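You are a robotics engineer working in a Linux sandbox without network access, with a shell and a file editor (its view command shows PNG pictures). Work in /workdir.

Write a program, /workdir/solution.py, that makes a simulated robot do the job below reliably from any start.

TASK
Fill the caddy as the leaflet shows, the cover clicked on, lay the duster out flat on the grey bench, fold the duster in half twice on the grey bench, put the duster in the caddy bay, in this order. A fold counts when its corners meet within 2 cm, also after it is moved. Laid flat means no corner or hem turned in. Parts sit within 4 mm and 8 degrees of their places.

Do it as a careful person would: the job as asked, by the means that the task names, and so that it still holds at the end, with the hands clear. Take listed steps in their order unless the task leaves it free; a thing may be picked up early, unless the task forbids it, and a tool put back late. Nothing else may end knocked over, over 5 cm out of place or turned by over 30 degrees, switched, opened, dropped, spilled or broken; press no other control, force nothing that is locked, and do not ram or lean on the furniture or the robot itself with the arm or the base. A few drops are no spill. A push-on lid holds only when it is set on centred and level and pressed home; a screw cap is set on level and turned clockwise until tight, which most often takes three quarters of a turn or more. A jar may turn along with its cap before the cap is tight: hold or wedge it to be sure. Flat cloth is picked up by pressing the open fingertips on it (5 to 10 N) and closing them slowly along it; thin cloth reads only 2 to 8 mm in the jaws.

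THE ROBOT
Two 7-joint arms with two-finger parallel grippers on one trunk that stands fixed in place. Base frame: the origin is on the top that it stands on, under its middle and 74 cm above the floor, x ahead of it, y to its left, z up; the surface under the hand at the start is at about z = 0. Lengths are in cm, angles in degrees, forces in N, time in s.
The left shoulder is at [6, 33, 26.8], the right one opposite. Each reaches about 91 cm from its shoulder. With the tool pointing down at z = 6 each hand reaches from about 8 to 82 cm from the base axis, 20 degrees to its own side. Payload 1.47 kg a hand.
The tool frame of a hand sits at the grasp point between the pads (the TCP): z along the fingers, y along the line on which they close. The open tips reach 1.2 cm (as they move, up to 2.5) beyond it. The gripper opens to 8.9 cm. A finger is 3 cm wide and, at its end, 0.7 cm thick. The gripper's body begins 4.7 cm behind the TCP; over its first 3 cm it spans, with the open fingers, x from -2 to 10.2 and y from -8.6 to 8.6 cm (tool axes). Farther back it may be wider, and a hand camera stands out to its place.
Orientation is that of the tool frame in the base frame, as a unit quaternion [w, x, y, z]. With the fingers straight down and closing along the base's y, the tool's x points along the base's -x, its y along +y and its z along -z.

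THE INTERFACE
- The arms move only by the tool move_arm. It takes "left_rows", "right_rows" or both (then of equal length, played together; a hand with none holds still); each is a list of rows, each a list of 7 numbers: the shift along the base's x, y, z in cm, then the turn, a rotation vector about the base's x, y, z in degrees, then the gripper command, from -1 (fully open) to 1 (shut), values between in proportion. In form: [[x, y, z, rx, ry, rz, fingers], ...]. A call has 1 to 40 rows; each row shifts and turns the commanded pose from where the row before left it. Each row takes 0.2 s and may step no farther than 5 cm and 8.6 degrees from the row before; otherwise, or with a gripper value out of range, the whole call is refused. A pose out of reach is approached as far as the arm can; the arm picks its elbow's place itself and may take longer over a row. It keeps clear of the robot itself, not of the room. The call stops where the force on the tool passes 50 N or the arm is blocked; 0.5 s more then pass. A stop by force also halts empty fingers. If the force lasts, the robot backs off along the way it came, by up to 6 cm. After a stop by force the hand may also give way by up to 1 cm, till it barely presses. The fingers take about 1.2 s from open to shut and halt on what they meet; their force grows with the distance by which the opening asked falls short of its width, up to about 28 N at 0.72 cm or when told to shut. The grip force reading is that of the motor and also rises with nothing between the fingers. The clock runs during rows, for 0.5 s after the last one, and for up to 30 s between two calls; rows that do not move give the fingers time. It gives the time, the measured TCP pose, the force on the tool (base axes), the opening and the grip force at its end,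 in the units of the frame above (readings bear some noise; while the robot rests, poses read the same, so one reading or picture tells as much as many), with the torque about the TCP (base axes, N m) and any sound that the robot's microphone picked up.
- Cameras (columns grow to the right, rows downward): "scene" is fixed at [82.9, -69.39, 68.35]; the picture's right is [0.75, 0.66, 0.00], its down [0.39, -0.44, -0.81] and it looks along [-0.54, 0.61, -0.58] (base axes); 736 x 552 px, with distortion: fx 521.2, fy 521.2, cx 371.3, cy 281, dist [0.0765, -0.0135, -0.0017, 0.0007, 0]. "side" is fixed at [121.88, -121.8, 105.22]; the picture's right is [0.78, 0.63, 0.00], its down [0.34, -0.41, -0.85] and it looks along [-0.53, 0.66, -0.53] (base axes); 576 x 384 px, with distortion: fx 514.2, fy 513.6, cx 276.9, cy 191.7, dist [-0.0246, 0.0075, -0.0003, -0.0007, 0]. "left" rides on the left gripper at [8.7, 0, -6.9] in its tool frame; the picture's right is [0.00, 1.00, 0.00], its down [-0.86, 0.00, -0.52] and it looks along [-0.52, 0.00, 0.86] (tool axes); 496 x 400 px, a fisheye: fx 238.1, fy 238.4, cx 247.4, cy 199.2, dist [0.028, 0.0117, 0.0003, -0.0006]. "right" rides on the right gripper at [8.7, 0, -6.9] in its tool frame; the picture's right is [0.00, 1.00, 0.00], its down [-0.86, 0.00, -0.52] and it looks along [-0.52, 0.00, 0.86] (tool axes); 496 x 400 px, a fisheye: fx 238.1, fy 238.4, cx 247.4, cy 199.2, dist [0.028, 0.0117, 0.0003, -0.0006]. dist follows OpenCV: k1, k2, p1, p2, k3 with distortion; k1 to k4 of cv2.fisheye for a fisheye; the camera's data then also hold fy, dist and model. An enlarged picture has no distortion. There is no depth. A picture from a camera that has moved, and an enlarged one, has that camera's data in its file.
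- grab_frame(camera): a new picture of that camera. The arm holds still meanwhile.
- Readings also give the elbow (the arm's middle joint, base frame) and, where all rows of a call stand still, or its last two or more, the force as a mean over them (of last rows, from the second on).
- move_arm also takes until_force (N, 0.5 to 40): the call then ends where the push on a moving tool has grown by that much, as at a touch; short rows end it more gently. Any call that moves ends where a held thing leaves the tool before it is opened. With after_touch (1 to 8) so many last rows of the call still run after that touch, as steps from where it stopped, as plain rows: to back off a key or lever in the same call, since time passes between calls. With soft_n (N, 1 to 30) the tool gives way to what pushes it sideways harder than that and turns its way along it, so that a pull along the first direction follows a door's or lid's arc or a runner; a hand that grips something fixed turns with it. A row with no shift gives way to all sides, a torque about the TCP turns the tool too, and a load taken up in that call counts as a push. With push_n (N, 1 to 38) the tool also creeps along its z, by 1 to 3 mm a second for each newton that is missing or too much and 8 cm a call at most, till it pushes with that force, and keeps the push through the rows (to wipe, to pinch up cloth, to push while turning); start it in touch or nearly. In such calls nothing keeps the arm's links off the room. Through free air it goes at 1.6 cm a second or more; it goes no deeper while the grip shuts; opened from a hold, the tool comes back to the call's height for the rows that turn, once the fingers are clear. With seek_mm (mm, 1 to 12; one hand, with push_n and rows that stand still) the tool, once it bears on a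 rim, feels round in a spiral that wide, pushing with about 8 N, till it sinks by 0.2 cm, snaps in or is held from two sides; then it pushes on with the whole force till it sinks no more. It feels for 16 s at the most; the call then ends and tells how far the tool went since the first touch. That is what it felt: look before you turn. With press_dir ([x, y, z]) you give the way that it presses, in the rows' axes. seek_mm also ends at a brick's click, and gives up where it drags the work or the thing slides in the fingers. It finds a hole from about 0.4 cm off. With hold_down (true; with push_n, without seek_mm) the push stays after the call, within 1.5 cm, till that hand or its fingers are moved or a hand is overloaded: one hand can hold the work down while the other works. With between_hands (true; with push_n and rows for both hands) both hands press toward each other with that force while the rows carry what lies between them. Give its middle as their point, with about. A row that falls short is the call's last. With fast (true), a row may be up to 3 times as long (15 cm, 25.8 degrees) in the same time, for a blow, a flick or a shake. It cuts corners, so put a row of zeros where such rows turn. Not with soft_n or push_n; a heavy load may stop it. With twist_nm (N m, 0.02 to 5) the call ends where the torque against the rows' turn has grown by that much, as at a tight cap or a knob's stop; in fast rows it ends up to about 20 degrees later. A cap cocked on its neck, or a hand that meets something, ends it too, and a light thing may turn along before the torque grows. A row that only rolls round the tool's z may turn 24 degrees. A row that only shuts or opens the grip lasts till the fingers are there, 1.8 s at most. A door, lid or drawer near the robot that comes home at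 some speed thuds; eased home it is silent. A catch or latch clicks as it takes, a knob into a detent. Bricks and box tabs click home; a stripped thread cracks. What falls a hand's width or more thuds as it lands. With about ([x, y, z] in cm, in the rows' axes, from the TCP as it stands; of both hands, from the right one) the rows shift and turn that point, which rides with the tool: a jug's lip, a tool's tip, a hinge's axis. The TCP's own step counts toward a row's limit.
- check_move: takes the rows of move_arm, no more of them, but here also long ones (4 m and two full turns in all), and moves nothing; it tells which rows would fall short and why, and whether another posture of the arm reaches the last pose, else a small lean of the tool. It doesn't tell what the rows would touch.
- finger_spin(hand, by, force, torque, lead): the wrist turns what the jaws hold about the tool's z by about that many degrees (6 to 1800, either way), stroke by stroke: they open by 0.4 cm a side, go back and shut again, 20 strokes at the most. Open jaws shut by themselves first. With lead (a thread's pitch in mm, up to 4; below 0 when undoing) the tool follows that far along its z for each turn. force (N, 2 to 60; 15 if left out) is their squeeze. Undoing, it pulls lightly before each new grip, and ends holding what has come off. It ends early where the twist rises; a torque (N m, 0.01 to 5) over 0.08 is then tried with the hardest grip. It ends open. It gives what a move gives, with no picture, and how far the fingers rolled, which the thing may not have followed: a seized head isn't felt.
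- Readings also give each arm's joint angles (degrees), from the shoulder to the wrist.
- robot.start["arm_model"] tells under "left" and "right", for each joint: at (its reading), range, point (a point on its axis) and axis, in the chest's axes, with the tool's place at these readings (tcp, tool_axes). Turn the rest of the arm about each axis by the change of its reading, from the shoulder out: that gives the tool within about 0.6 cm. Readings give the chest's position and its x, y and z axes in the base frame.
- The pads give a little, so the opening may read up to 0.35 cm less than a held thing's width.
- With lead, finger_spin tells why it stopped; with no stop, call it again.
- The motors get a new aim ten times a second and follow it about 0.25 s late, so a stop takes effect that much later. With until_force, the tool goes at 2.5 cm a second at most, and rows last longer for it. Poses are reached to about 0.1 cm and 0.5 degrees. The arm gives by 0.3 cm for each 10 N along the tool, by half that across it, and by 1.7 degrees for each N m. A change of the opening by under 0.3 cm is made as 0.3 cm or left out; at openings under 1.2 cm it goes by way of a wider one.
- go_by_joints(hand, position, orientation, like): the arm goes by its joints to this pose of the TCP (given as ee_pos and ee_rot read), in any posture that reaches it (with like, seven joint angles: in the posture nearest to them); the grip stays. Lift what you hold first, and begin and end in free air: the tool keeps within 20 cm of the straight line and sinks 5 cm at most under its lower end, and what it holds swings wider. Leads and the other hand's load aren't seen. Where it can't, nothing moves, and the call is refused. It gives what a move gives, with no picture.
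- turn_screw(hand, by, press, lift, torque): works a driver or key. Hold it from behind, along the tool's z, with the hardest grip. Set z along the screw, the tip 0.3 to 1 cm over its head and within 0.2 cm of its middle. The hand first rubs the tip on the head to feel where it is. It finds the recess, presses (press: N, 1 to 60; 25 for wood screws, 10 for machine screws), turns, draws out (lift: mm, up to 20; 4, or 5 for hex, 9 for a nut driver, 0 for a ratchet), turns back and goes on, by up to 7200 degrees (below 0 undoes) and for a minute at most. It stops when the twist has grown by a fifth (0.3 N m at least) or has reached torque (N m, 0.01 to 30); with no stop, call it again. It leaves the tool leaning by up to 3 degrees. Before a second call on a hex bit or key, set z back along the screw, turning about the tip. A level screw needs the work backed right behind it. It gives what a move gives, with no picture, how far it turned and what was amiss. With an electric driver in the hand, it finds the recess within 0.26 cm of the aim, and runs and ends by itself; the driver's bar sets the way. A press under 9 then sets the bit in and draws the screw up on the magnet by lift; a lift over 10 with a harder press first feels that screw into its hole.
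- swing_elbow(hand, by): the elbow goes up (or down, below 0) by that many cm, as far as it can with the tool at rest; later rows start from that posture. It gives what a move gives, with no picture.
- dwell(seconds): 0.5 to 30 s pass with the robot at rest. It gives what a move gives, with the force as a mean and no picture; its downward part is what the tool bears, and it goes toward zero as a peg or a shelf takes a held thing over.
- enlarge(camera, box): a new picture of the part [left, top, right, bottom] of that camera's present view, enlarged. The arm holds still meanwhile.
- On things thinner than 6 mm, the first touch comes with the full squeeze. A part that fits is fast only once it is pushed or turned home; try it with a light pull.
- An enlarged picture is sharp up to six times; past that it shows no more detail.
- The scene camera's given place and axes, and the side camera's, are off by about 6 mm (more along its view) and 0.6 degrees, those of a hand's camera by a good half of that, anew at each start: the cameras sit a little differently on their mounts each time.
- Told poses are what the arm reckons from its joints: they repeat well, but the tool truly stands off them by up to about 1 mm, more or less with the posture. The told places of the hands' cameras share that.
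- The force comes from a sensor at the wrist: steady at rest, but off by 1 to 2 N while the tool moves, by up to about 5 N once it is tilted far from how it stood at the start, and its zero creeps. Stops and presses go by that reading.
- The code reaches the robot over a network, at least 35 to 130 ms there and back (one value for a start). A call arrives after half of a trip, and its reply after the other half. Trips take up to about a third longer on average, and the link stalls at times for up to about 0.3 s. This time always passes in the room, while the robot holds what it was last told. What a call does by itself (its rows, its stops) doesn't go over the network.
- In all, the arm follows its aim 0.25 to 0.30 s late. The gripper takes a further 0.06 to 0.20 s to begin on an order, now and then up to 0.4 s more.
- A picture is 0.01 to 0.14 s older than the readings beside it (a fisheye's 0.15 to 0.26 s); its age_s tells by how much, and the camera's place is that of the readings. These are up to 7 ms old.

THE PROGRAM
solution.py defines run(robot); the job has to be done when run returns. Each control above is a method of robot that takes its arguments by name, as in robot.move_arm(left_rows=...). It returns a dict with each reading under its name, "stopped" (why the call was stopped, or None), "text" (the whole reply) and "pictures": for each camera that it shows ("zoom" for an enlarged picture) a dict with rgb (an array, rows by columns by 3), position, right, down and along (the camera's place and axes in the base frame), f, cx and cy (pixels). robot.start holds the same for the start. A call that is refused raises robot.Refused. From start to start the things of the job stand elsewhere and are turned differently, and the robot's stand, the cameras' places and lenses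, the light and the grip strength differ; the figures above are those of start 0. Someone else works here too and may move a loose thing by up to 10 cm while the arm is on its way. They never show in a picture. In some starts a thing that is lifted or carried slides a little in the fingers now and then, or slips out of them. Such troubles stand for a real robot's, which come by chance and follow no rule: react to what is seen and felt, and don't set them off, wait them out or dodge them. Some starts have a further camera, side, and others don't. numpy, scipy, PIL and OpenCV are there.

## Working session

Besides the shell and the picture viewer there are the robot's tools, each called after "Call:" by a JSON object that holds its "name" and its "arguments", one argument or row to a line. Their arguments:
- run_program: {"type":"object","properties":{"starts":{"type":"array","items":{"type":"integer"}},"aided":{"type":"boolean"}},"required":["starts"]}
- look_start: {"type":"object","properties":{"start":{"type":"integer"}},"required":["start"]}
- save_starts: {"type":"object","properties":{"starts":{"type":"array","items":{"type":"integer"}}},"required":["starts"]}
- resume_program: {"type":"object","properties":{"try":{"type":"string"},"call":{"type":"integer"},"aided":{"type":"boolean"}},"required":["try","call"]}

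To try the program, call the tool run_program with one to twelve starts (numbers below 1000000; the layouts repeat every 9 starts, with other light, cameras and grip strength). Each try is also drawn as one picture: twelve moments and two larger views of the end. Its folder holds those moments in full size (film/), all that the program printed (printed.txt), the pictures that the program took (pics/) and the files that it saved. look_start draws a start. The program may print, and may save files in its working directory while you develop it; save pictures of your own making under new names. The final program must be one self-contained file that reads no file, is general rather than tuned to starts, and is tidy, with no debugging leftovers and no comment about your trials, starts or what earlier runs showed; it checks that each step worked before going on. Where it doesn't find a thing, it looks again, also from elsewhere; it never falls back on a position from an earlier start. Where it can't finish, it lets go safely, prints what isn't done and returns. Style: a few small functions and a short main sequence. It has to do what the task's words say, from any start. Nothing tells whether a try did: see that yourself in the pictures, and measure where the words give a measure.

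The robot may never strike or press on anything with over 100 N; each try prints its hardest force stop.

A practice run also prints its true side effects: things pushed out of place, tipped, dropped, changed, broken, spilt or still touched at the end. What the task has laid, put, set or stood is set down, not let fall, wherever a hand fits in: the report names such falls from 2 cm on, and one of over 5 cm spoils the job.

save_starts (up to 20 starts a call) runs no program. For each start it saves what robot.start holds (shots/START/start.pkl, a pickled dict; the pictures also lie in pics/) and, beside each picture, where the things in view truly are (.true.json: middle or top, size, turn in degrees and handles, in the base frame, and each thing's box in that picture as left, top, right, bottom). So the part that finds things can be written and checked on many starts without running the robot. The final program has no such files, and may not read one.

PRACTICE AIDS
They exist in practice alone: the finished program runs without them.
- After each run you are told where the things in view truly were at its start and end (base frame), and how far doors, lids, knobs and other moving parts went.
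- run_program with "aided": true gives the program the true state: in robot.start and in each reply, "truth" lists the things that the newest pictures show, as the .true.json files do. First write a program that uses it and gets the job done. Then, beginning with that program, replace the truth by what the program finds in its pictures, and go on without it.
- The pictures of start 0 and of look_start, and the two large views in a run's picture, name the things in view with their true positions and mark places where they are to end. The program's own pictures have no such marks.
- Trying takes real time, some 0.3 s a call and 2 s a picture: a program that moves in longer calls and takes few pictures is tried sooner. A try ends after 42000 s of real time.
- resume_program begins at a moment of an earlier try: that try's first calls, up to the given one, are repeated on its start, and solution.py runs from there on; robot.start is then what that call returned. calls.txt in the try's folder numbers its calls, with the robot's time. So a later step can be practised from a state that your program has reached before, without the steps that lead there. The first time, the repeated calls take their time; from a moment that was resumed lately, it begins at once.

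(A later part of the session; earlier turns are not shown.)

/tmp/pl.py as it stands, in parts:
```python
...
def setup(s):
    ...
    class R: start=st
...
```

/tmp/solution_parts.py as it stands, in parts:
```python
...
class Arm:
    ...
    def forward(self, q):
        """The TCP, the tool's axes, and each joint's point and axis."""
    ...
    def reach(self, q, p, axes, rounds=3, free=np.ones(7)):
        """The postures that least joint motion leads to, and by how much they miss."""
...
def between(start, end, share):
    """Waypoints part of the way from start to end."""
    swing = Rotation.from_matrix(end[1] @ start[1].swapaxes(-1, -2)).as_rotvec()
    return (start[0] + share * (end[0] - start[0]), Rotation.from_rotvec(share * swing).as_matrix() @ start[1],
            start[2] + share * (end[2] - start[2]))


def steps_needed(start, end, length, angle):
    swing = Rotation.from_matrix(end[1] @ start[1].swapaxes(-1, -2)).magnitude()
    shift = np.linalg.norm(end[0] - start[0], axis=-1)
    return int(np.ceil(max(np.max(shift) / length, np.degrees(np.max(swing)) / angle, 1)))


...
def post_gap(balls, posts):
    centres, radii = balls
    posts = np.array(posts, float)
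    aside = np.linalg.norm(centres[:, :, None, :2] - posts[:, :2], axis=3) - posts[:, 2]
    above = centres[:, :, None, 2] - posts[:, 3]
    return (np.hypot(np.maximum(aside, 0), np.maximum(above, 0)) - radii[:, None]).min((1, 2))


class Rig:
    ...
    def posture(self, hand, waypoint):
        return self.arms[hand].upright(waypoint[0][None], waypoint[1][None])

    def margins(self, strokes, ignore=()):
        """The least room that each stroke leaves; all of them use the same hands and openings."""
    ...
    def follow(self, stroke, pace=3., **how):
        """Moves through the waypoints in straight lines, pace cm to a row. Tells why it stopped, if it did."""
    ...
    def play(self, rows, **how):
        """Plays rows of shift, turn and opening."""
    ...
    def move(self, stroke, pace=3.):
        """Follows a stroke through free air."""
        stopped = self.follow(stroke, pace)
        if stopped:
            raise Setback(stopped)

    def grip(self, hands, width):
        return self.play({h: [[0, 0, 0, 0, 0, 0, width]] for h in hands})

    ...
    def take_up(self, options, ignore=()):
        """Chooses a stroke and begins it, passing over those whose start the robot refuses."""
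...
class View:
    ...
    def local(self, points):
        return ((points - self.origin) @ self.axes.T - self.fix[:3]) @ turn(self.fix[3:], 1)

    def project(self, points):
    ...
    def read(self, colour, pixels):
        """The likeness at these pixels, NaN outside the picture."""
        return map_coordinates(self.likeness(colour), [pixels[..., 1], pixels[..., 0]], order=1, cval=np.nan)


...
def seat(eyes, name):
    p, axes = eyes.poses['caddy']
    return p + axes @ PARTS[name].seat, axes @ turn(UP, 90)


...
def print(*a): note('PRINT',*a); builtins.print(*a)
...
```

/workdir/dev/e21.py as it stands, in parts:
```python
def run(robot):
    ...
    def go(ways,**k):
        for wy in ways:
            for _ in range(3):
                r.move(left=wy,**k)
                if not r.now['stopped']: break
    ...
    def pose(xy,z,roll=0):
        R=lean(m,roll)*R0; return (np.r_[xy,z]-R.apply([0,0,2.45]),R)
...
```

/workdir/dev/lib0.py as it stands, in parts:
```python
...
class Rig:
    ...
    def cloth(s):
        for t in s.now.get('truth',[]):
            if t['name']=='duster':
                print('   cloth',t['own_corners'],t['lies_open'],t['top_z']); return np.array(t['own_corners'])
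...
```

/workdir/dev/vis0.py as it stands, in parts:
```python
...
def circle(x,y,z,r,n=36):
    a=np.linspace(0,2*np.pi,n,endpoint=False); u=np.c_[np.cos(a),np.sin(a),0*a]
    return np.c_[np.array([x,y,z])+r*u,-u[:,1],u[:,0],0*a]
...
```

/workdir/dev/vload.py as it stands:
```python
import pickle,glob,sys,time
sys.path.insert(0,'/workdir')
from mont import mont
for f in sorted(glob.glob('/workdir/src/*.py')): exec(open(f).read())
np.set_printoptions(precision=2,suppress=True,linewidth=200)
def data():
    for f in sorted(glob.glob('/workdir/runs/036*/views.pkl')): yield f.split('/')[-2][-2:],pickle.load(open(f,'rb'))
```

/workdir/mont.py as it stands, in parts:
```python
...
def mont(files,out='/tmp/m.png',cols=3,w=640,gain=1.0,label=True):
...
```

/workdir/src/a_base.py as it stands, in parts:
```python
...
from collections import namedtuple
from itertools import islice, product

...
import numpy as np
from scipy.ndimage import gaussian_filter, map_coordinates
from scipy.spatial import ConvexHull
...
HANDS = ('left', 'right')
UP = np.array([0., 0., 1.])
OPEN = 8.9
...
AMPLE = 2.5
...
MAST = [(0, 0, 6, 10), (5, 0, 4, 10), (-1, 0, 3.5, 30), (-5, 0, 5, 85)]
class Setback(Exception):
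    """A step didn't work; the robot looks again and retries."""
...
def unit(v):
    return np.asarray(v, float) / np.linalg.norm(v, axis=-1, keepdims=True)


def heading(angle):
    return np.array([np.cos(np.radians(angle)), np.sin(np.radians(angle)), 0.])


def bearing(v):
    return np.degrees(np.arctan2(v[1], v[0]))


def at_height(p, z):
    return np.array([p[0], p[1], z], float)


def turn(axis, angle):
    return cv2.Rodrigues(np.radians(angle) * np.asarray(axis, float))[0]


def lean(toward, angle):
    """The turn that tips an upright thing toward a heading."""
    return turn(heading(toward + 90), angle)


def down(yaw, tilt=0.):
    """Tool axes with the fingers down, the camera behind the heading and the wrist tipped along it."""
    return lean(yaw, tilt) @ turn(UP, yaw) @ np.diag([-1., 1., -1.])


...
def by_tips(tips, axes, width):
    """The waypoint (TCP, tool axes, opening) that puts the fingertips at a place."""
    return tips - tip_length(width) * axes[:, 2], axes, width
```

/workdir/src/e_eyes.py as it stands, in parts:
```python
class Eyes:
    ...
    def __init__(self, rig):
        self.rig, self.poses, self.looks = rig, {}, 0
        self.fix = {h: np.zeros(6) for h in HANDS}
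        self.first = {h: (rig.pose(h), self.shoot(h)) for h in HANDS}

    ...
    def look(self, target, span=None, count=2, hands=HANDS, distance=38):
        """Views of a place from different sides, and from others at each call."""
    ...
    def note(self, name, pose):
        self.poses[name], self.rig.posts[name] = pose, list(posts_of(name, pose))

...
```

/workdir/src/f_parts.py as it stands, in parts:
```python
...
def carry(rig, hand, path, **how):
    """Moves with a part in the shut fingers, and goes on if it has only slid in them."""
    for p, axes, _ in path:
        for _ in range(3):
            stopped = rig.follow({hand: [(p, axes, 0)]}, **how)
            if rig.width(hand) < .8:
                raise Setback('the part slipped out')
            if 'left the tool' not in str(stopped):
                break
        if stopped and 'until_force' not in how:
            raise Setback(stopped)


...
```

```bash
cd /workdir
cat > src/g_duster.py <<'E'


# ---------------------------------------------------------------- seeing the duster

SIDE = 29.6
PITCH = .25


def evenly(points):
    """Points PITCH cm apart round a closed line."""
    points = np.vstack([points, points[:1]])
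    marks = np.r_[0, np.cumsum(np.linalg.norm(np.diff(points, axis=0), axis=1))]
    return np.stack([np.interp(np.arange(0, marks[-1], PITCH), marks, values) for values in points.T], 1)


def trace(views, around, radius):
    """The outline, on the bench, of the largest yellow patch that the views agree on."""
    across = np.arange(-radius, radius, radius / 250)
    grid = np.stack(np.meshgrid(around[0] + across, around[1] + across, [.3]), -1)[:, :, 0]
    cuts = []
    for view in views:
        ray = view.local(grid)
        above_fingers = ray[..., 1] < .16 * ray[..., 2]
        cuts.append(np.where(above_fingers, view.read('yellow', view.project(grid)), np.nan))
    mask = (np.fmin.reduce(cuts) > .5) & (np.isfinite(cuts).sum(0) > 1)
    lines = cv2.findContours(mask.astype(np.uint8), cv2.RETR_EXTERNAL, cv2.CHAIN_APPROX_NONE)[0]
    line = max(lines, key=cv2.contourArea, default=[])
    if len(line) * radius / 250 < SIDE:
        return None
    return evenly(gaussian_filter(grid[line[::-1, 0, 1], line[::-1, 0, 0]] * (1, 1, 0), (1, 0), mode='wrap'))


def middle(outline):
    return (outline.min(0) + outline.max(0)) / 2


def see_duster(eyes):
    """The duster's outline, counter-clockwise. It is looked for where it was last, then all over the bench."""
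    for place in [eyes.duster, eyes.duster, (30, 0, 0), (35, 30, 0), (30, -30, 0)]:
        for _ in range(3):
            outline = trace(eyes.look(np.array(place), 52, 3, distance=48), place, 30)
            if outline is None:
                break
            seen_whole = np.linalg.norm(outline - place, axis=1).max() < 25
            place = eyes.duster = middle(outline)
            if seen_whole:
                return outline
    raise Setback('the duster is not to be found')


def box_of(outline, along):
    """The corners of the quadrangle that an outline follows, and how far it strays from it.

    They run counter-clockwise; the side from the first to the second is the one that faces along the direction.
    """
    corners = np.c_[cv2.boxPoints(cv2.minAreaRect(outline[:, :2].astype(np.float32))), np.zeros(4)]
    corners = np.roll(corners, -np.argmax(unit(corners + np.roll(corners, -1, 0) - 2 * corners.mean(0)) @ along), 0)
    for band in (2, 1):
        sides = []
        for start, end in zip(corners, np.roll(corners, -1, 0)):
            way = unit(end - start)
            share, off = (outline - start) @ way / np.linalg.norm(end - start), (outline - start) @ np.cross(way, UP)
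            near = outline[(np.abs(share - .5) < .45) & (np.abs(off) < band), :2]
            if len(near) < 10:
                return corners, np.inf
            dx, dy, x, y = cv2.fitLine(near, cv2.DIST_HUBER, .2, .01, .01)[:, 0]
            sides.append(np.cross((x, y, 1), (x + dx, y + dy, 1)))
        corners = np.cross(np.roll(sides, 1, 0), sides)
        corners = corners / corners[:, 2:] * (1, 1, 0)
    apart = np.linalg.norm(evenly(corners)[:, None] - outline, axis=2)
    return corners, max(apart.min(0).max(), apart.min(1).max())


def tips_of(outline):
    """The outline's pointed places: how like a corner each is, where it is, and the ways that its edges run."""
    def edges_at(length):
        return [unit(np.roll(outline, k * int(length / PITCH), 0) - outline) for k in (-1, 1)]

    def angles(length):
        ahead, behind = edges_at(length)
        return np.degrees(np.arctan2(np.cross(ahead, behind)[:, 2], (ahead * behind).sum(1))) % 360

    sharp, wide, ways = angles(1), angles(3), edges_at(4.5)
    blend = (sharp + wide) / 2
    for k in np.nonzero((blend == minimum_filter1d(blend, int(5 / PITCH), mode='wrap')) & (blend < 145))[0]:
        yield -(abs(sharp[k] - 95) + abs(wide[k] - 90)) / 40, outline[k], [way[k] for way in ways]


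def lanes(eyes):
    """Free squares between the things that stand on the bench: their cost, middle and a direction along them."""
    rims = {}
    for name, piece in (('caddy', SHAPES['caddy'][0]), ('board', SHAPES['board'][1])):
        p, axes = eyes.poses[name]
        rims[name] = evenly(p + piece.points[[0, 2, 6, 4]] @ axes.T)[::4] * (1, 1, 0)
    feet = [(*arm.shoulder[:2], 7) for arm in eyes.rig.arms.values()] + [post[:3] for post in MAST]
    rims['robot'] = np.array([(x, y, 0) + r * heading(a) for x, y, r in feet for a in range(0, 360, 30)])
    bench = ConvexHull(np.vstack(list(rims.values()))[:, :2]).equations
    middles = np.array(list(product(range(15, 60), range(-30, 31), [0.])))
    for yaw in bearing(eyes.poses['caddy'][1][:, 0]) + np.arange(0, 90, 15):
        axes = turn(UP, yaw)
        room = {name: np.abs((rim - middles[:, None]) @ axes).max(2).min(1) - SIDE / 2 for name, rim in rims.items()}
        over = (middles[:, :2] @ bench[:, :2].T + bench[:, 2] + np.abs(bench[:, :2] @ axes[:2]).sum(1) * SIDE / 2).max(1)
        cost = (2 * np.maximum(1.5 - room['board'], 0) + np.maximum(1.5 - room['caddy'], 0) * 2 + np.maximum(over, 0)
                + np.maximum(6 - room['caddy'], 0) / 4 + np.maximum(12 - room['robot'], 0) / 8)
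        for quarter in range(0, 360, 90):
            yield cost.min(), middles[cost.argmin()], heading(yaw + quarter)


# ---------------------------------------------------------------- handling the duster

PINCH = 4.5
LAYER = .45


def pinch_ways(outer, outward, side, tilt, width=PINCH):
    """Waypoints down onto the cloth, with one finger at a place and the other further in, and up again shut."""
    axes = down(bearing(outward) + 90 * side, tilt)
    centre, inner = outer - outward * width / 2, outer - outward * (width - .3)
    return [by_tips(at_height(centre, 12), axes, width), by_tips(at_height(centre, 3.5), axes, width),
            by_tips(at_height(centre, .6), axes, width), by_tips(at_height(inner, 3.5), axes, 0)]


def slide_jaws(rig, widths, inward, force):
    """Presses the fingertips on the cloth and takes the jaws through these openings, the inner finger staying put."""
    shifts = -np.diff(np.r_[widths[0], widths]) / 2
    stopped = rig.play({h: [[*way * shift, 0, 0, 0, width * (width > 1)] for shift, width in zip(shifts, widths)]
                        for h, way in inward.items()}, push_n=force, press_dir=[0, 0, -1])
    if stopped:
        raise Setback(stopped)


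def pinch(rig, stroke, layers):
    """Goes down a stroke's first waypoints and pinches up the cloth."""
    rig.move({h: path[1:2] for h, path in stroke.items()})
    rig.follow({h: path[2:3] for h, path in stroke.items()}, .5, until_force=3)
    width = next(iter(stroke.values()))[0][2]
    inward = {h: unit(at_height(path[3][0] - path[2][0], 0)) for h, path in stroke.items()}
    slide_jaws(rig, np.r_[[width] * 6, np.arange(width, 1.2, -.45), [1] * 4], inward, 10)
    if min(map(rig.width, stroke)) < LAYER * (layers - .5):
        rig.grip(stroke, width)
        raise Setback('the pinch missed the cloth')


def draw(rig, stroke, first, last=None, pace=1.5, **how):
    """Takes the pinched cloth through some of a stroke's waypoints."""
    for ways in list(zip(*stroke.values()))[first:last]:
        for _ in range(3):
            stopped = rig.follow({h: [way] for h, way in zip(stroke, ways)}, pace, **how)
            if min(map(rig.width, stroke)) < LAYER / 2:
                raise Setback('the duster slipped out')
            if 'left the tool' not in str(stopped):
                break
        if stopped and not how:
            raise Setback(stopped)


def lay_ways(place, ahead, outward, axes, half):
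    """Waypoints for one of two hands that hang the duster up, stretch it, trail it onto its place and let go."""
    end = place + ahead * SIDE / 2
    return ([by_tips(end - back * ahead + aside * outward + z * UP, axes, 0) for back, aside, z in
             ((35, half, 31), (35, 13, 31), (26, half, 25), (4, half, 5), (0, half, 1.2))]
            + [by_tips(end + (half + 2) * outward - back * ahead + z * UP, axes, PINCH) for back, z in ((0, 1), (2, 9))])


def spreads(eyes, grips):
    """The strokes that could lift the duster by two places, each with the way that it points, and lay it out."""
    half = np.clip(np.linalg.norm(grips[0][0] - grips[1][0]) / 2 - PINCH, 9, 11)
    best = min(lane[0] for lane in lanes(eyes))
    for (cost, place, ahead), hands, sides, tilts in product(lanes(eyes), (HANDS, HANDS[::-1]), product((1, -1), repeat=2),
                                                           product((0, 20), repeat=2)):
        if cost > best + 1.5:
            continue
        stroke, aims = {}, {}
        for hand, (outer, pointing), side, tilt in zip(hands, grips, sides, tilts):
            outward = np.cross(UP, ahead) * np.sign(ahead[0]) * (1 if hand == 'left' else -1)
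            aims[hand] = place, ahead, outward, down(bearing(outward) + 90 * side)
            stroke[hand] = pinch_ways(outer, pointing, side, -tilt) + lay_ways(*aims[hand], half)
        yield cost + sum(tilts) / 40, {h: stroke[h] for h in HANDS}, aims


def spread(rig, eyes, grips):
    """Lifts the duster by two places, pulls it taut between them and lays it out."""
    _, stroke, aims = rig.take_up(spreads(eyes, grips))
    eyes.duster = aims['left'][0]
    pinch(rig, stroke, 1)
    draw(rig, stroke, 3, 5, 2.5)
    draw(rig, stroke, 5, 6, .4, until_force=2)
    half = np.linalg.norm(rig.pose('left')[0] - rig.pose('right')[0]) / 2 - .3
    stroke = {h: lay_ways(*aims[h], half) for h in HANDS}
    draw(rig, stroke, 2, 5, 2)
    slide_jaws(rig, np.r_[[1] * 3, np.arange(1.4, PINCH, .45)], {h: -aims[h][2] for h in HANDS}, 3)
    rig.move({h: path[-1:] for h, path in stroke.items()})


def fold_ways(start, end, side, tilt, short):
    """Waypoints that take the hem at one place over onto another, and let go so that it flips flat."""
    ahead, length = unit(end - start), np.linalg.norm(end - start)
    ways = pinch_ways(start + .5 * ahead, -ahead, side, tilt)
    stop = length - short
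    return ways + [by_tips(start + far * ahead + z * UP, lean(bearing(ahead), roll) @ ways[0][1], width)
                   for far, z, roll, width in ((8.6, 7, 15, 0), (15.6, 9.5, 35, 0), (stop - 3.3, 7, 45, 0), (stop, 3, 45, 0),
                                               (stop - .8, 3.8, 45, 3.2), (stop + 3, 7, 45, 3.2), (stop + 4, 14, 20, 3.2))]


def folds(corners, shares, short):
    """The strokes that could fold a quadrangle's third side onto its first, with a hand at each share of it."""
    grips = [(corners[3] + (corners[2] - corners[3]) * share, corners[0] + (corners[1] - corners[0]) * share)
             for share in shares]
    for hands, *holds in product(permutations(HANDS, len(grips)), *[list(product((1, -1), (0, -15)))] * len(grips)):
        stroke = {hand: fold_ways(*grip, side, tilt, short) for hand, grip, (side, tilt) in zip(hands, grips, holds)}
        yield -sum(tilt for _, tilt in holds) / 30, stroke, unit(grips[0][1] - grips[0][0])


def fold(rig, options, layers):
    """Makes one of the folds on offer and tells in which direction it went."""
    _, stroke, ahead = rig.take_up(options)
    pinch(rig, stroke, layers)
    draw(rig, stroke, 3, 8)
    rig.move({h: path[8:9] for h, path in stroke.items()}, .4)
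    rig.move({h: path[9:] for h, path in stroke.items()}, 1.5)
    return ahead


def shelvings(eyes, corners):
    """The strokes that could take the folded duster by its first side and trail it into the bay."""
    outward = np.cross(unit(corners[1] - corners[0]), UP)
    outer, depth = corners[:2].mean(0) - 2 * outward, (corners[0] - corners[3]) @ outward
    p, axes = eyes.poses['caddy']
    for hand, side, quarter in product(HANDS, (1, -1), range(0, 360, 90)):
        ahead = axes @ heading(quarter)
        ways = pinch_ways(outer, outward, side, 0, 6.5)
        last, end = down(bearing(ahead) + 90 * side), p + axes @ (4, 0, .6) + (depth / 2 - 5) * ahead
        ways += [by_tips(at_height(outer - 12 * outward, z), ways[0][1], 0) for z in (11, 26)]
        ways += [by_tips(end - back * ahead + z * UP, last, width) for back, z, width in
                 ((11, 26, 0), (11, 12, 0), (7, 8.5, 0), (3, 4.5, 0), (0, 1.8, 0), (0, 1.8, 5.5), (0, 14, 5.5))]
        yield 0, {hand: ways}


def shelve(rig, eyes, corners):
    _, stroke = rig.take_up(shelvings(eyes, corners), ignore=['caddy'])
    pinch(rig, stroke, 4)
    draw(rig, stroke, 3, 11)
    eyes.duster = eyes.poses['caddy'][0] + eyes.poses['caddy'][1] @ (4, 0, 0)
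    rig.move({h: path[11:] for h, path in stroke.items()}, 1.5)
E
sed -i 's/from itertools import islice, product/from itertools import combinations, islice, permutations, product/; s/from scipy.ndimage import gaussian_filter, map_coordinates/from scipy.ndimage import gaussian_filter, map_coordinates, minimum_filter1d/' src/a_base.py
sed -i 's/self.rig, self.poses, self.looks = rig, {}, 0/self.rig, self.poses, self.looks, self.duster = rig, {}, 0, np.array([30., 0, 0])/' src/e_eyes.py
cp /tmp/pl.py dev/pl.py
cat > dev/c3.py <<'E'
__name__='x'
exec(open('/workdir/dev/pl.py').read())
def why(rig,stroke,ignore=()):
    # per-constraint least margin and the waypoint where it binds
    out={}
    def put(k,v,i):
        v=float(np.min(v))
        if k not in out or v<out[k][0]: out[k]=(v,i)
    q={h:rig.posture(h,p[0]) for h,p in stroke.items()}
    balls={h:rig.arms[h].balls(rig.posture(h,rig.rest[h]),OPEN) for h in HANDS if h not in stroke}
    for k in range(len(next(iter(stroke.values())))):
        legs={h:tuple((w[0][None],w[1][None],w[2]) for w in (p[max(k-1,0)],p[k])) for h,p in stroke.items()}
        count=max(steps_needed(*l,5,20) for l in legs.values())
        for share in np.arange(1,count+1)/count:
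            for h,leg in legs.items():
                a=rig.arms[h]; p,A,w=between(*leg,share); q[h],miss=a.reach(q[h],p,A); balls[h]=c,r=a.balls(q[h],w); Q=q[h]
                tcp,_,pts,_=a.forward(Q); o,e=(tcp-a.shoulder)[:,:2],(pts[:,3]-a.shoulder)[:,:2]
                sl=np.minimum(Q-a.range[:,0],a.range[:,1]-Q)[0]
                put(h[0]+'j%d'%(sl.argmin()+1),(sl.min()-5)/4,k); put(h[0]+'str',(Q[:,3]-38)/8,k); put(h[0]+'wr',(abs(Q[:,5])-8)/4,k)
                put(h[0]+'beh',(13.5-np.linalg.norm(e,axis=1)*((o*e).sum(1)<0))/2,k); put(h[0]+'elz',(pts[:,3,2]-30)/2,k)
                put(h[0]+'miss',np.where(miss>.3,-miss,9),k); put(h[0]+'own',gap((c[:,:15],r[:15]),(c[:,-6:],r[-6:])),k)
                for n,g in {**rig.posts,'mast':MAST}.items():
                    if n not in ignore and g: put(h[0]+n[:4],post_gap(balls[h],g)-.3,k)
                put(h[0]+'low',2*((c[...,2]-r)[:,4:-3].min(1)-1),k)
            put('arms',gap(balls['left'],balls['right']),k)
    return ' '.join('%s %.1f@%d'%(k,*v) for k,v in sorted(out.items(),key=lambda x:x[1])[:3])
def best(rig,opts,ignore=()):
    opts=list(opts); R=np.array([rig.margins([o[1]],ignore)[0] for o in opts]) if len({str(list(o[1])) for o in opts})>1 else rig.margins([o[1] for o in opts],ignore)
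    k=np.argmax(np.where(R>0,np.minimum(R,AMPLE)-[o[0] for o in opts]+50,R)); o=opts[k]
    return o,'%s c%.1f r%.1f (%s)'%(''.join(h[0] for h in o[1]),o[0],R[k],why(rig,o[1],ignore))
def filled(s):
    rig,eyes,T=setup(s)
    for m in PARTS: eyes.note(m,seat(eyes,m))
    return rig,eyes,T
def square(c,n,a,b):
    e=np.cross(UP,n); return np.array([c+n*a/2-e*b/2,c+n*a/2+e*b/2,c-n*a/2+e*b/2,c-n*a/2-e*b/2])
E
cat > /tmp/c4.py <<'E'
exec(open('/workdir/dev/c3.py').read())
for s in (0,2,8):
    rig,eyes,T=filled(s); L=list(lanes(eyes))
    print('layout',s,[(round(c,1),p[:2].tolist(),round(bearing(n))) for c,p,n in L[::4]])
    C=np.array(T['duster']['own_corners'])*(1,1,0); e=unit(C[3]-C[2])
    o,t=best(rig,spreads(eyes,[(C[2],-e),(C[3],e)])); print(' spread1',round(bearing(o[2]['left'][1])),t)
    c,n=o[2]['left'][:2]; S=square(c,n,SIDE,SIDE); e=unit(S[3]-S[2])
    o,t=best(rig,spreads(eyes,[(S[2],-e),(S[3],e)])); print(' spread2',round(bearing(o[2]['left'][1])),t)
    c,n=o[2]['left'][:2]
    for k in range(4):
        m=turn(UP,90*k)@n; print('  fold1',round(bearing(m)),best(rig,folds(square(c,m,SIDE,SIDE),(.21,.79),4))[1])
        for j in (90,-90):
            m2=turn(UP,j)@m; print('      fold2',round(bearing(m2)),best(rig,folds(square(c+m*7.3,m2,SIDE,15),(.5,),4.4))[1],'| shelve',best(rig,shelvings(eyes,square(c+m*7.3+m2*7,-m,15,15.5)),['caddy'])[1])
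E
time python3 /tmp/c4.py
```

```text
layout 0 [(np.float64(0.4), [33.0, 0.0], 90), (np.float64(1.2), [30.0, -3.0], 105), (np.float64(2.1), [19.0, -8.0], 120), (np.float64(2.2), [15.0, -9.0], 135), (np.float64(2.0), [23.0, 0.0], 150), (np.float64(1.5), [24.0, 0.0], 165)]
 spread1 180 lr c0.4 r0.5 (arms 0.5@3 rj4 0.8@9 lj4 0.8@9)
 spread2 180 lr c0.4 r0.0 (lbeh 0.0@10 rbeh 0.0@10 lj4 0.3@9)
  fold1 180 lr c0.0 r-2.6 (arms -2.6@10 lbeh -1.3@10 rbeh -1.3@10)
      fold2 -90 r c0.5 r1.2 (rbeh 1.2@10 rj4 2.7@9 rboar 3.2@7) | shelve l c0.0 r1.0 (lbeh 1.0@12 lj4 3.1@11 lwr 4.6@11)
      fold2 90 r c0.0 r0.1 (rcove 0.1@7 rbott 0.5@7 rstr 1.4@9) | shelve l c0.0 r-1.2 (lbeh -1.2@6 lj4 3.0@11 lwr 3.6@2)
  fold1 -90 lr c0.5 r1.0 (arms 1.0@10 lbeh 1.1@0 lstr 1.4@9)
      fold2 0 r c0.0 r2.2 (rbeh 2.2@0 rj4 3.0@2 rwr 3.5@2) | shelve l c0.0 r0.4 (lbeh 0.4@12 lj4 3.1@11 lwr 4.7@11)
      fold2 180 r c0.0 r-1.4 (rmast -1.4@9 rbeh -0.4@10 rj4 1.9@10) | shelve l c0.0 r-0.0 (lbeh -0.0@12 loran 0.4@11 lcove 2.9@11)
  fold1 0 rl c0.0 r1.5 (lbeh 1.5@0 rbeh 1.6@0 lj4 2.4@2)
      fold2 90 l c0.5 r1.1 (lblac 1.1@7 leras 2.8@7 loran 3.7@9) | shelve l c0.0 r1.2 (loran 1.2@11 lbeh 1.8@6 lj4 4.0@11)
      fold2 -90 r c0.0 r3.9 (rblac 3.9@2 rwr 4.4@5 rbeh 5.4@10) | shelve l c0.0 r1.1 (lbeh 1.1@6 loran 1.2@11 lj4 4.1@11)
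  fold1 90 lr c0.5 r1.0 (arms 1.0@10 rbeh 1.1@0 rcove 1.1@7)
      fold2 180 l c0.0 r-1.4 (lmast -1.4@9 lbeh -0.4@10 lj4 1.9@10) | shelve l c0.0 r-2.9 (lbeh -2.9@6 loran 1.2@11 lj4 3.4@4)
      fold2 0 l c0.0 r2.2 (lbeh 2.2@0 lj4 3.0@2 lwr 3.5@2) | shelve l c0.0 r0.6 (lbeh 0.6@6 loran 1.2@11 lj4 4.1@11)
layout 2 [(np.float64(1.2), [23.0, 13.0], 45), (np.float64(2.0), [19.0, 13.0], 60), (np.float64(2.0), [16.0, 14.0], 75), (np.float64(1.9), [19.0, 15.0], 90), (np.float64(1.8), [20.0, 17.0], 105), (np.float64(1.5), [27.0, 13.0], 120)]
 spread1 120 lr c2.5 r-3.9 (arms -3.9@9 lj4 -0.9@8 lbeh -0.4@10)
 spread2 120 lr c2.5 r-3.6 (arms -3.2@9 lbeh -0.3@10 lj4 -0.2@8)
  fold1 120 lr c1.0 r-9.5 (arms -9.5@10 lmiss -7.7@10 lown -4.9@10)
      fold2 -150 l c0.0 r-5.3 (lmast -5.3@9 lbeh -3.9@5 lj4 -0.9@5) | shelve l c0.0 r-7.5 (lbeh -7.5@4 lj4 -1.9@4 lown -0.4@4)
      fold2 30 l c0.5 r-2.2 (lcove -2.2@7 lbott -1.8@7 lblac 0.4@9) | shelve l c0.0 r-4.3 (lbeh -4.3@5 lj4 0.5@4 loran 1.9@7)
  fold1 -150 lr c0.5 r-5.3 (lmast -5.3@9 lbeh -4.7@5 rbeh -4.1@10)
      fold2 -60 r c0.5 r-2.0 (arms -2.0@0 rlow 5.1@7 rmast 6.3@2) | shelve l c0.0 r3.0 (lbeh 3.0@5 lstr 3.3@6 lwr 3.7@2)
      fold2 120 r c0.5 r-9.2 (arms -9.2@10 rmast -0.7@9 rwr 0.1@2) | shelve l c0.0 r-3.9 (lbeh -3.9@5 lj4 -1.2@2 loran 1.9@7)
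  fold1 -60 rl c1.0 r-0.5 (arms -0.5@2 lcove 0.9@5 lbeh 1.4@0)
      fold2 30 l c0.5 r-1.2 (lblac -1.2@7 loran 2.5@9 leras 3.0@7) | shelve l c0.0 r2.7 (lblac 2.7@2 lstr 3.3@6 lwr 3.9@2)
      fold2 -150 l c0.5 r0.8 (lboar 0.8@8 lmast 2.5@7 lblac 2.7@1) | shelve l c0.0 r3.3 (lstr 3.3@6 lwr 3.5@2 lbeh 4.2@0)
  fold1 30 rl c0.5 r-7.1 (rstr -7.1@10 rj4 -5.3@10 relz -4.7@9)
      fold2 120 l c0.5 r-2.5 (lbeh -2.5@10 lj4 0.3@9 lblac 0.4@4) | shelve l c0.0 r-0.9 (lbeh -0.9@0 loran 0.4@11 lj4 0.5@2)
      fold2 -60 r c0.0 r3.6 (arms 3.6@2 rstr 5.1@0 rcove 5.1@5) | shelve l c0.0 r2.7 (lj7 2.7@0 lstr 3.3@6 lwr 4.0@2)
layout 8 [(np.float64(1.2), [31.0, 11.0], 90), (np.float64(2.0), [26.0, 11.0], 105), (np.float64(2.1), [17.0, 8.0], 120), (np.float64(1.7), [17.0, 12.0], 135), (np.float64(1.7), [18.0, 12.0], 150), (np.float64(2.2), [29.0, 13.0], 165)]
 spread1 105 lr c3.0 r-2.9 (arms -2.9@9 rbeh -2.0@5 lcove -0.7@9)
 spread2 -75 lr c2.5 r-2.3 (lbeh -2.4@4 arms -2.0@5 lwr 0.9@2)
  fold1 -75 rl c1.0 r-0.9 (arms -0.9@2 lbott 0.5@2 lcove 0.9@2)
      fold2 15 l c0.5 r1.0 (lmast 1.0@2 llow 5.1@7 lstr 5.7@9) | shelve l c0.0 r1.9 (lbeh 1.9@12 lwr 4.1@2 lj4 4.7@11)
      fold2 -165 l c0.5 r-3.9 (lmast -3.9@9 llow 5.1@7 lbeh 6.8@0) | shelve l c0.0 r-0.0 (lbeh -0.0@6 lwr 3.4@2 lj4 4.1@2)
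  fold1 15 rl c0.5 r-0.9 (lbeh -0.9@0 rstr 0.1@9 arms 0.2@8)
      fold2 105 l c0.0 r-3.5 (lbeh -3.5@10 lcove -2.2@7 lblac -2.0@7) | shelve l c0.0 r0.6 (lbeh 0.6@0 lj4 1.6@2 lcove 3.0@3)
      fold2 -75 r c0.0 r1.9 (rbott 1.9@2 rcove 2.3@2 rblac 3.3@2) | shelve l c0.0 r1.2 (loran 1.2@11 lbeh 1.3@6 lwr 4.2@2)
  fold1 105 lr c1.0 r-5.8 (arms -5.8@9 rmiss -5.8@9 rstr -5.7@10)
      fold2 -165 l c0.0 r-4.8 (lbeh -4.8@5 lj4 -1.5@5 lmast -0.4@9) | shelve l c0.0 r-7.5 (lbeh -7.5@4 lj4 -2.0@4 lown -0.0@4)
      fold2 15 l c0.5 r-0.1 (lbeh -0.1@0 lj4 1.4@2 lmast 4.9@2) | shelve l c0.0 r-2.6 (lbeh -2.6@5 lj4 1.8@4 loran 1.9@7)
  fold1 -165 lr c1.0 r-5.3 (lmast -5.3@9 rbeh -5.0@7 rj7 -4.5@7)
      fold2 -75 r c0.5 r-1.0 (arms -1.0@0 rboar 2.0@7 rbeh 4.2@10) | shelve l c0.0 r-2.2 (lbeh -2.2@6 lwr 3.7@2 lmast 4.1@4)
      fold2 105 r c0.5 r-6.6 (rmiss -6.6@9 rstr -5.6@10 arms -5.0@9) | shelve l c0.0 r-5.6 (lbeh -5.6@6 lj4 -1.4@3 lwr 3.7@2)
real	1m5.993s
user	1m4.369s
sys	0m1.752s
```

```bash
cd /workdir && cat > /tmp/c5.py <<'E'
exec(open('/workdir/dev/c3.py').read())
ims=[]
for s in range(9):
    rig,eyes,T=filled(s); p,A=eyes.poses['caddy']
    im=np.full((300,440,3),255,np.uint8)
    px=lambda q:tuple((((np.array([q[0],q[1],0])-p)@A)[:2]*(4,-4)+(350,215)).astype(int).tolist())
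    for n,pc in (('caddy',SHAPES['caddy'][0]),('board',SHAPES['board'][1])):
        q,B=eyes.poses[n]; cv2.polylines(im,[np.array([px(x) for x in q+pc.points[[0,2,6,4]]@B.T])],True,(0,120,0))
    for g in [*rig.posts.values(),MAST]:
        for x,y,r,t in g: cv2.circle(im,px((x,y)),int(r*4),(0,0,200) if t>8 else (160,160,160))
    for a in rig.arms.values(): cv2.circle(im,px(a.shoulder),28,(0,0,0),2)
    cv2.line(im,(0,275),(440,275),(0,0,0)); L=list(lanes(eyes)); c,m,n=min(L,key=lambda l:l[0])
    cv2.polylines(im,[np.array([px(x) for x in square(m,n,SIDE,SIDE)])],True,(0,170,220),2)
    q,B=eyes.poses['board']; loc=((q+SHAPES['board'][1].points@B.T-p)@A)[:,:2]; k=loc[:,0].argmax()
    cv2.putText(im,'%d corner %.1f %.1f'%(s,*loc[k]),(5,15),0,.5,(0,0,0)); ims.append(im)
mont(ims,cols=3,w=440)
E
python3 /tmp/c5.py
```

```text
(no output)
```

View /tmp/m.png

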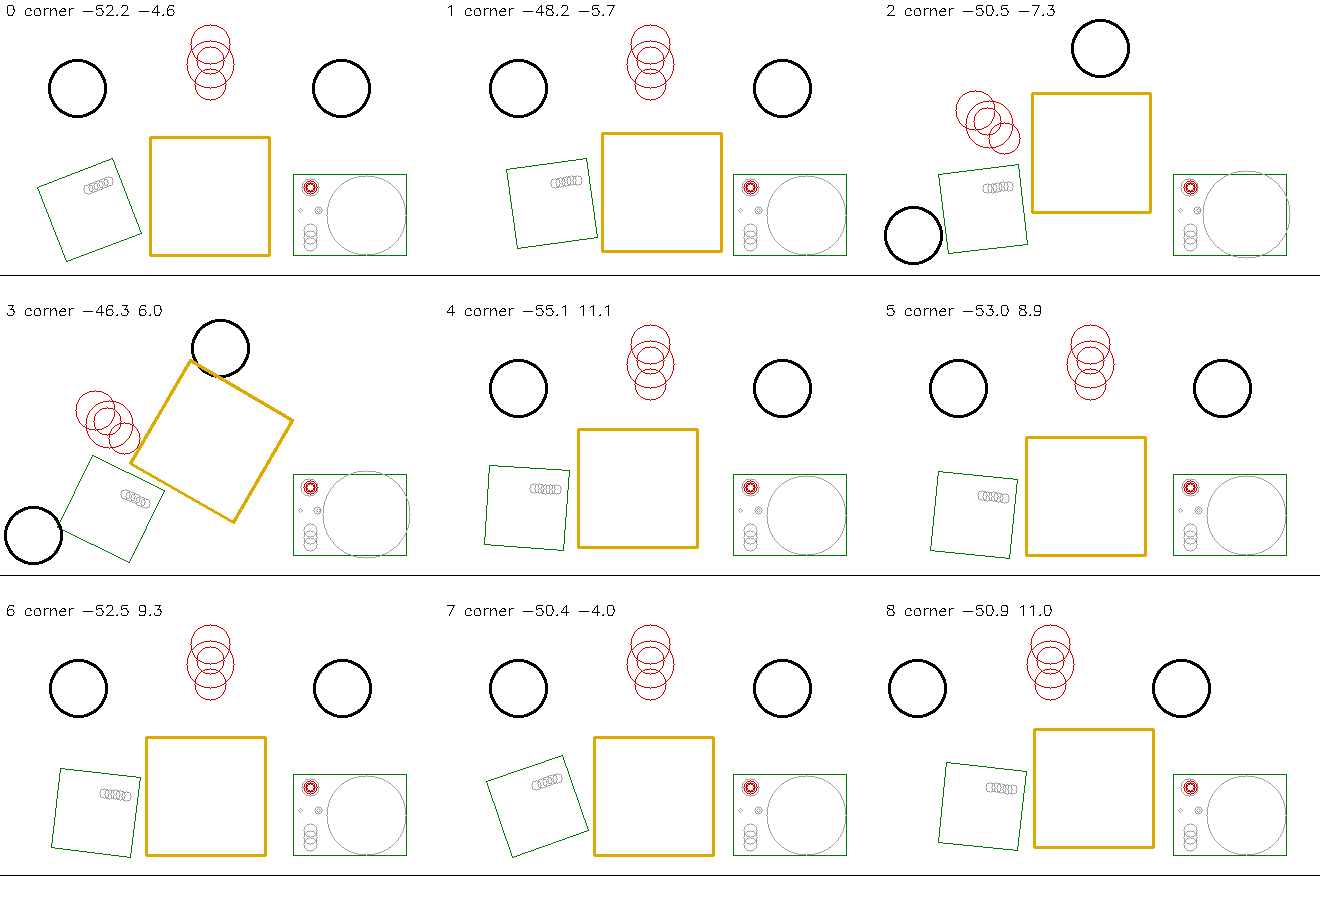

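```bash
cd /workdir && python3 - <<'E'
s=open('src/g_duster.py').read()
a=s.index("        cost = (2 * np.maximum(1.5 - room['board']"); b=s.index("        for quarter in range(0, 360, 90):\n            yield cost.min()")
s=s[:a]+"""        cost = np.maximum(over - 3, 0) + sum(weight * np.maximum(wish - room[name], 0) for name, wish, weight in (
            ('board', 1, 3), ('caddy', 1.5, 3), ('caddy', 6, .1), ('robot', 16, .2)))
"""+s[b:]
a=s.index("def spreads("); b=s.index("def spread(rig")
s=s[:a]+'''def spreads(eyes, grips):
    """The strokes that could lift the duster by two places, each with the way that it points, and lay it out."""
    half = np.clip(np.linalg.norm(grips[0][0] - grips[1][0]) / 2 - PINCH, 9, 11)
    holds = list(product((1, -1), (0, -20, 20)))
    for (cost, place, ahead), hands, rake, *both in product(sorted(lanes(eyes), key=lambda lane: lane[0])[:8],
                                                          (HANDS, HANDS[::-1]), (0, 25), holds, holds):
        stroke, aims = {}, {}
        for hand, (outer, pointing), (side, tilt) in zip(hands, grips, both):
            outward = np.cross(UP, ahead) * np.sign(ahead[0]) * (1 if hand == 'left' else -1)
            aims[hand] = place, ahead, outward, lean(bearing(ahead * ahead[0]), rake) @ down(bearing(outward) + 90 * side)
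            stroke[hand] = pinch_ways(outer, pointing, side, tilt) + lay_ways(*aims[hand], half)
        yield cost + (rake + sum(abs(tilt) for _, tilt in both)) / 50, {h: stroke[h] for h in HANDS}, aims


'''+s[b:]
s=s.replace("[list(product((1, -1), (0, -15)))]","[list(product((1, -1), (0, -15, 15)))]").replace("yield -sum(tilt for _, tilt in holds) / 30","yield sum(abs(tilt) for _, tilt in holds) / 30")
open('src/g_duster.py','w').write(s)
s=open('dev/c3.py').read()
a=s.index("def best("); b=s.index("def filled")
s=s[:a]+'''def best(rig,opts,ignore=()):
    opts=list(opts); R=np.zeros(len(opts))
    for kind in {str(list(o[1])) for o in opts}:
        I=[i for i,o in enumerate(opts) if str(list(o[1]))==kind]; R[I]=rig.margins([opts[i][1] for i in I],ignore)
    k=np.argmax(np.where(R>0,np.minimum(R,AMPLE)-[o[0] for o in opts]+50,R)); o=opts[k]
    return o,'%s c%.1f r%.1f'%(''.join(h[0] for h in o[1]),o[0],R[k])+(' (%s)'%why(rig,o[1],ignore) if -2.5<R[k]<1 else '')
'''+s[b:]
open('dev/c3.py','w').write(s)
E
cat > /tmp/c4.py <<'E'
exec(open('/workdir/dev/c3.py').read())
for s in map(int,sys.argv[1:]):
    rig,eyes,T=filled(s); L=list(lanes(eyes))
    print('layout',s,['%.1f %d,%d %d'%(c,*p[:2],bearing(n)) for c,p,n in sorted(L[::4],key=lambda l:l[0])[:2]])
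    C=np.array(T['duster']['own_corners'])*(1,1,0); e=unit(C[3]-C[2]); t0=time.time()
    o,t=best(rig,spreads(eyes,[(C[2],-e),(C[3],e)])); print(' spread1',round(bearing(o[2]['left'][1])),t,'%.0fs'%(time.time()-t0))
    c,n=o[2]['left'][:2]; S=square(c,n,SIDE,SIDE); e=unit(S[3]-S[2])
    o,t=best(rig,spreads(eyes,[(S[2],-e),(S[3],e)])); print(' spread2',round(bearing(o[2]['left'][1])),t)
    c,n=o[2]['left'][:2]
    for k in range(4):
        m=turn(UP,90*k)@n; o,t=best(rig,folds(square(c,m,SIDE,SIDE),(.21,.79),4))
        if ' r-' in t and '(' not in t: continue
        print('  fold1',round(bearing(m)),t)
        for j in (90,-90):
            m2=turn(UP,j)@m; print('      fold2',round(bearing(m2)),best(rig,folds(square(c+m*7.3,m2,SIDE,15),(.5,),4.4))[1],'| shelve',best(rig,shelvings(eyes,square(c+m*7.3+m2*7,-m,15,15.5)),['caddy'])[1])
E
(python3 /tmp/c4.py 1 2 > /tmp/o1 & python3 /tmp/c4.py 3 8 > /tmp/o2; wait); cat /tmp/o1 /tmp/o2
```

```text
layout 1 ['1.4 35,3 90', '3.4 26,1 105']
 spread1 180 lr c1.4 r0.1 (lj4 0.1@9 rmast 0.1@2 lbeh 0.2@10) 3s
 spread2 -165 lr c3.9 r0.8 (rstr 0.8@4 lbeh 0.8@10 lj4 1.7@9)
  fold1 -75 lr c0.5 r-1.3 (lbeh -1.3@0 lj4 0.3@2 arms 0.4@10)
      fold2 15 l c0.0 r5.2 | shelve l c0.0 r0.5 (lbeh 0.5@6 loran 1.2@11 lj4 4.0@11)
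      fold2 -165 r c0.5 r-2.9 | shelve l c0.0 r-0.5 (lbeh -0.5@12 loran 0.4@11 lcove 2.9@11)
  fold1 15 rl c0.0 r-0.8 (rbeh -0.8@0 lmast -0.6@2 arms 0.1@1)
      fold2 105 r c0.0 r-2.2 (rcove -2.2@7 rblac -2.0@7 rbott -1.8@7) | shelve l c0.0 r0.6 (lbeh 0.6@6 loran 1.2@11 lwr 3.5@2)
      fold2 -75 r c0.0 r1.9 | shelve l c0.0 r0.7 (lbeh 0.7@6 loran 1.2@11 lj4 4.1@11)
layout 2 ['2.0 31,9 119', '2.1 29,13 45']
 spread1 -60 lr c2.9 r0.8 (lbeh 0.8@4 arms 1.0@3 rwr 1.4@2) 3s
 spread2 -60 lr c3.3 r1.5
  fold1 -60 rl c0.0 r0.1 (arms 0.1@9 lstr 1.2@9 lbeh 1.2@0)
      fold2 30 l c0.5 r2.8 | shelve l c0.0 r3.1
      fold2 -150 l c0.0 r1.6 | shelve l c0.0 r3.3
layout 3 ['2.1 29,13 45', '3.2 22,15 105']
 spread1 135 lr c3.0 r-1.4 (lstr -1.4@5 lmiss -0.3@5 lj7 0.0@6) 3s
 spread2 -45 lr c2.6 r-1.6 (lbeh -1.6@4 lj7 -0.4@8 arms 1.1@4)
  fold1 -45 rl c1.0 r-0.5 (lbeh -0.5@0 arms -0.3@9 lj4 1.1@2)
      fold2 45 l c0.0 r-2.9 | shelve l c0.0 r1.2
      fold2 -135 l c0.0 r0.1 (lboar 0.1@8 lblac 0.2@2 lbott 0.4@2) | shelve l c0.0 r3.3
layout 8 ['1.8 34,10 90', '2.6 28,11 105']
 spread1 -75 lr c3.9 r-1.0 (arms -1.0@5 lbeh 0.8@4 rj4 1.2@10) 3s
 spread2 -75 lr c3.9 r-1.2 (rmiss -1.2@10 arms -1.0@5 rwr 0.3@9)
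  fold1 -75 rl c0.0 r-0.7 (rmiss -0.7@10 arms -0.1@2 rbeh 0.8@10)
      fold2 15 l c0.5 r2.9 | shelve l c0.0 r2.0
      fold2 -165 l c0.5 r-3.3 | shelve l c0.0 r0.5 (lbeh 0.5@6 lwr 3.5@2 lj4 4.6@2)
  fold1 15 rl c1.0 r-0.5 (lbeh -0.5@0 arms -0.3@1 rwr 0.6@2)
      fold2 105 l c0.5 r-3.2 | shelve l c0.0 r1.6
      fold2 -75 r c0.0 r1.3 | shelve l c0.0 r1.2
```

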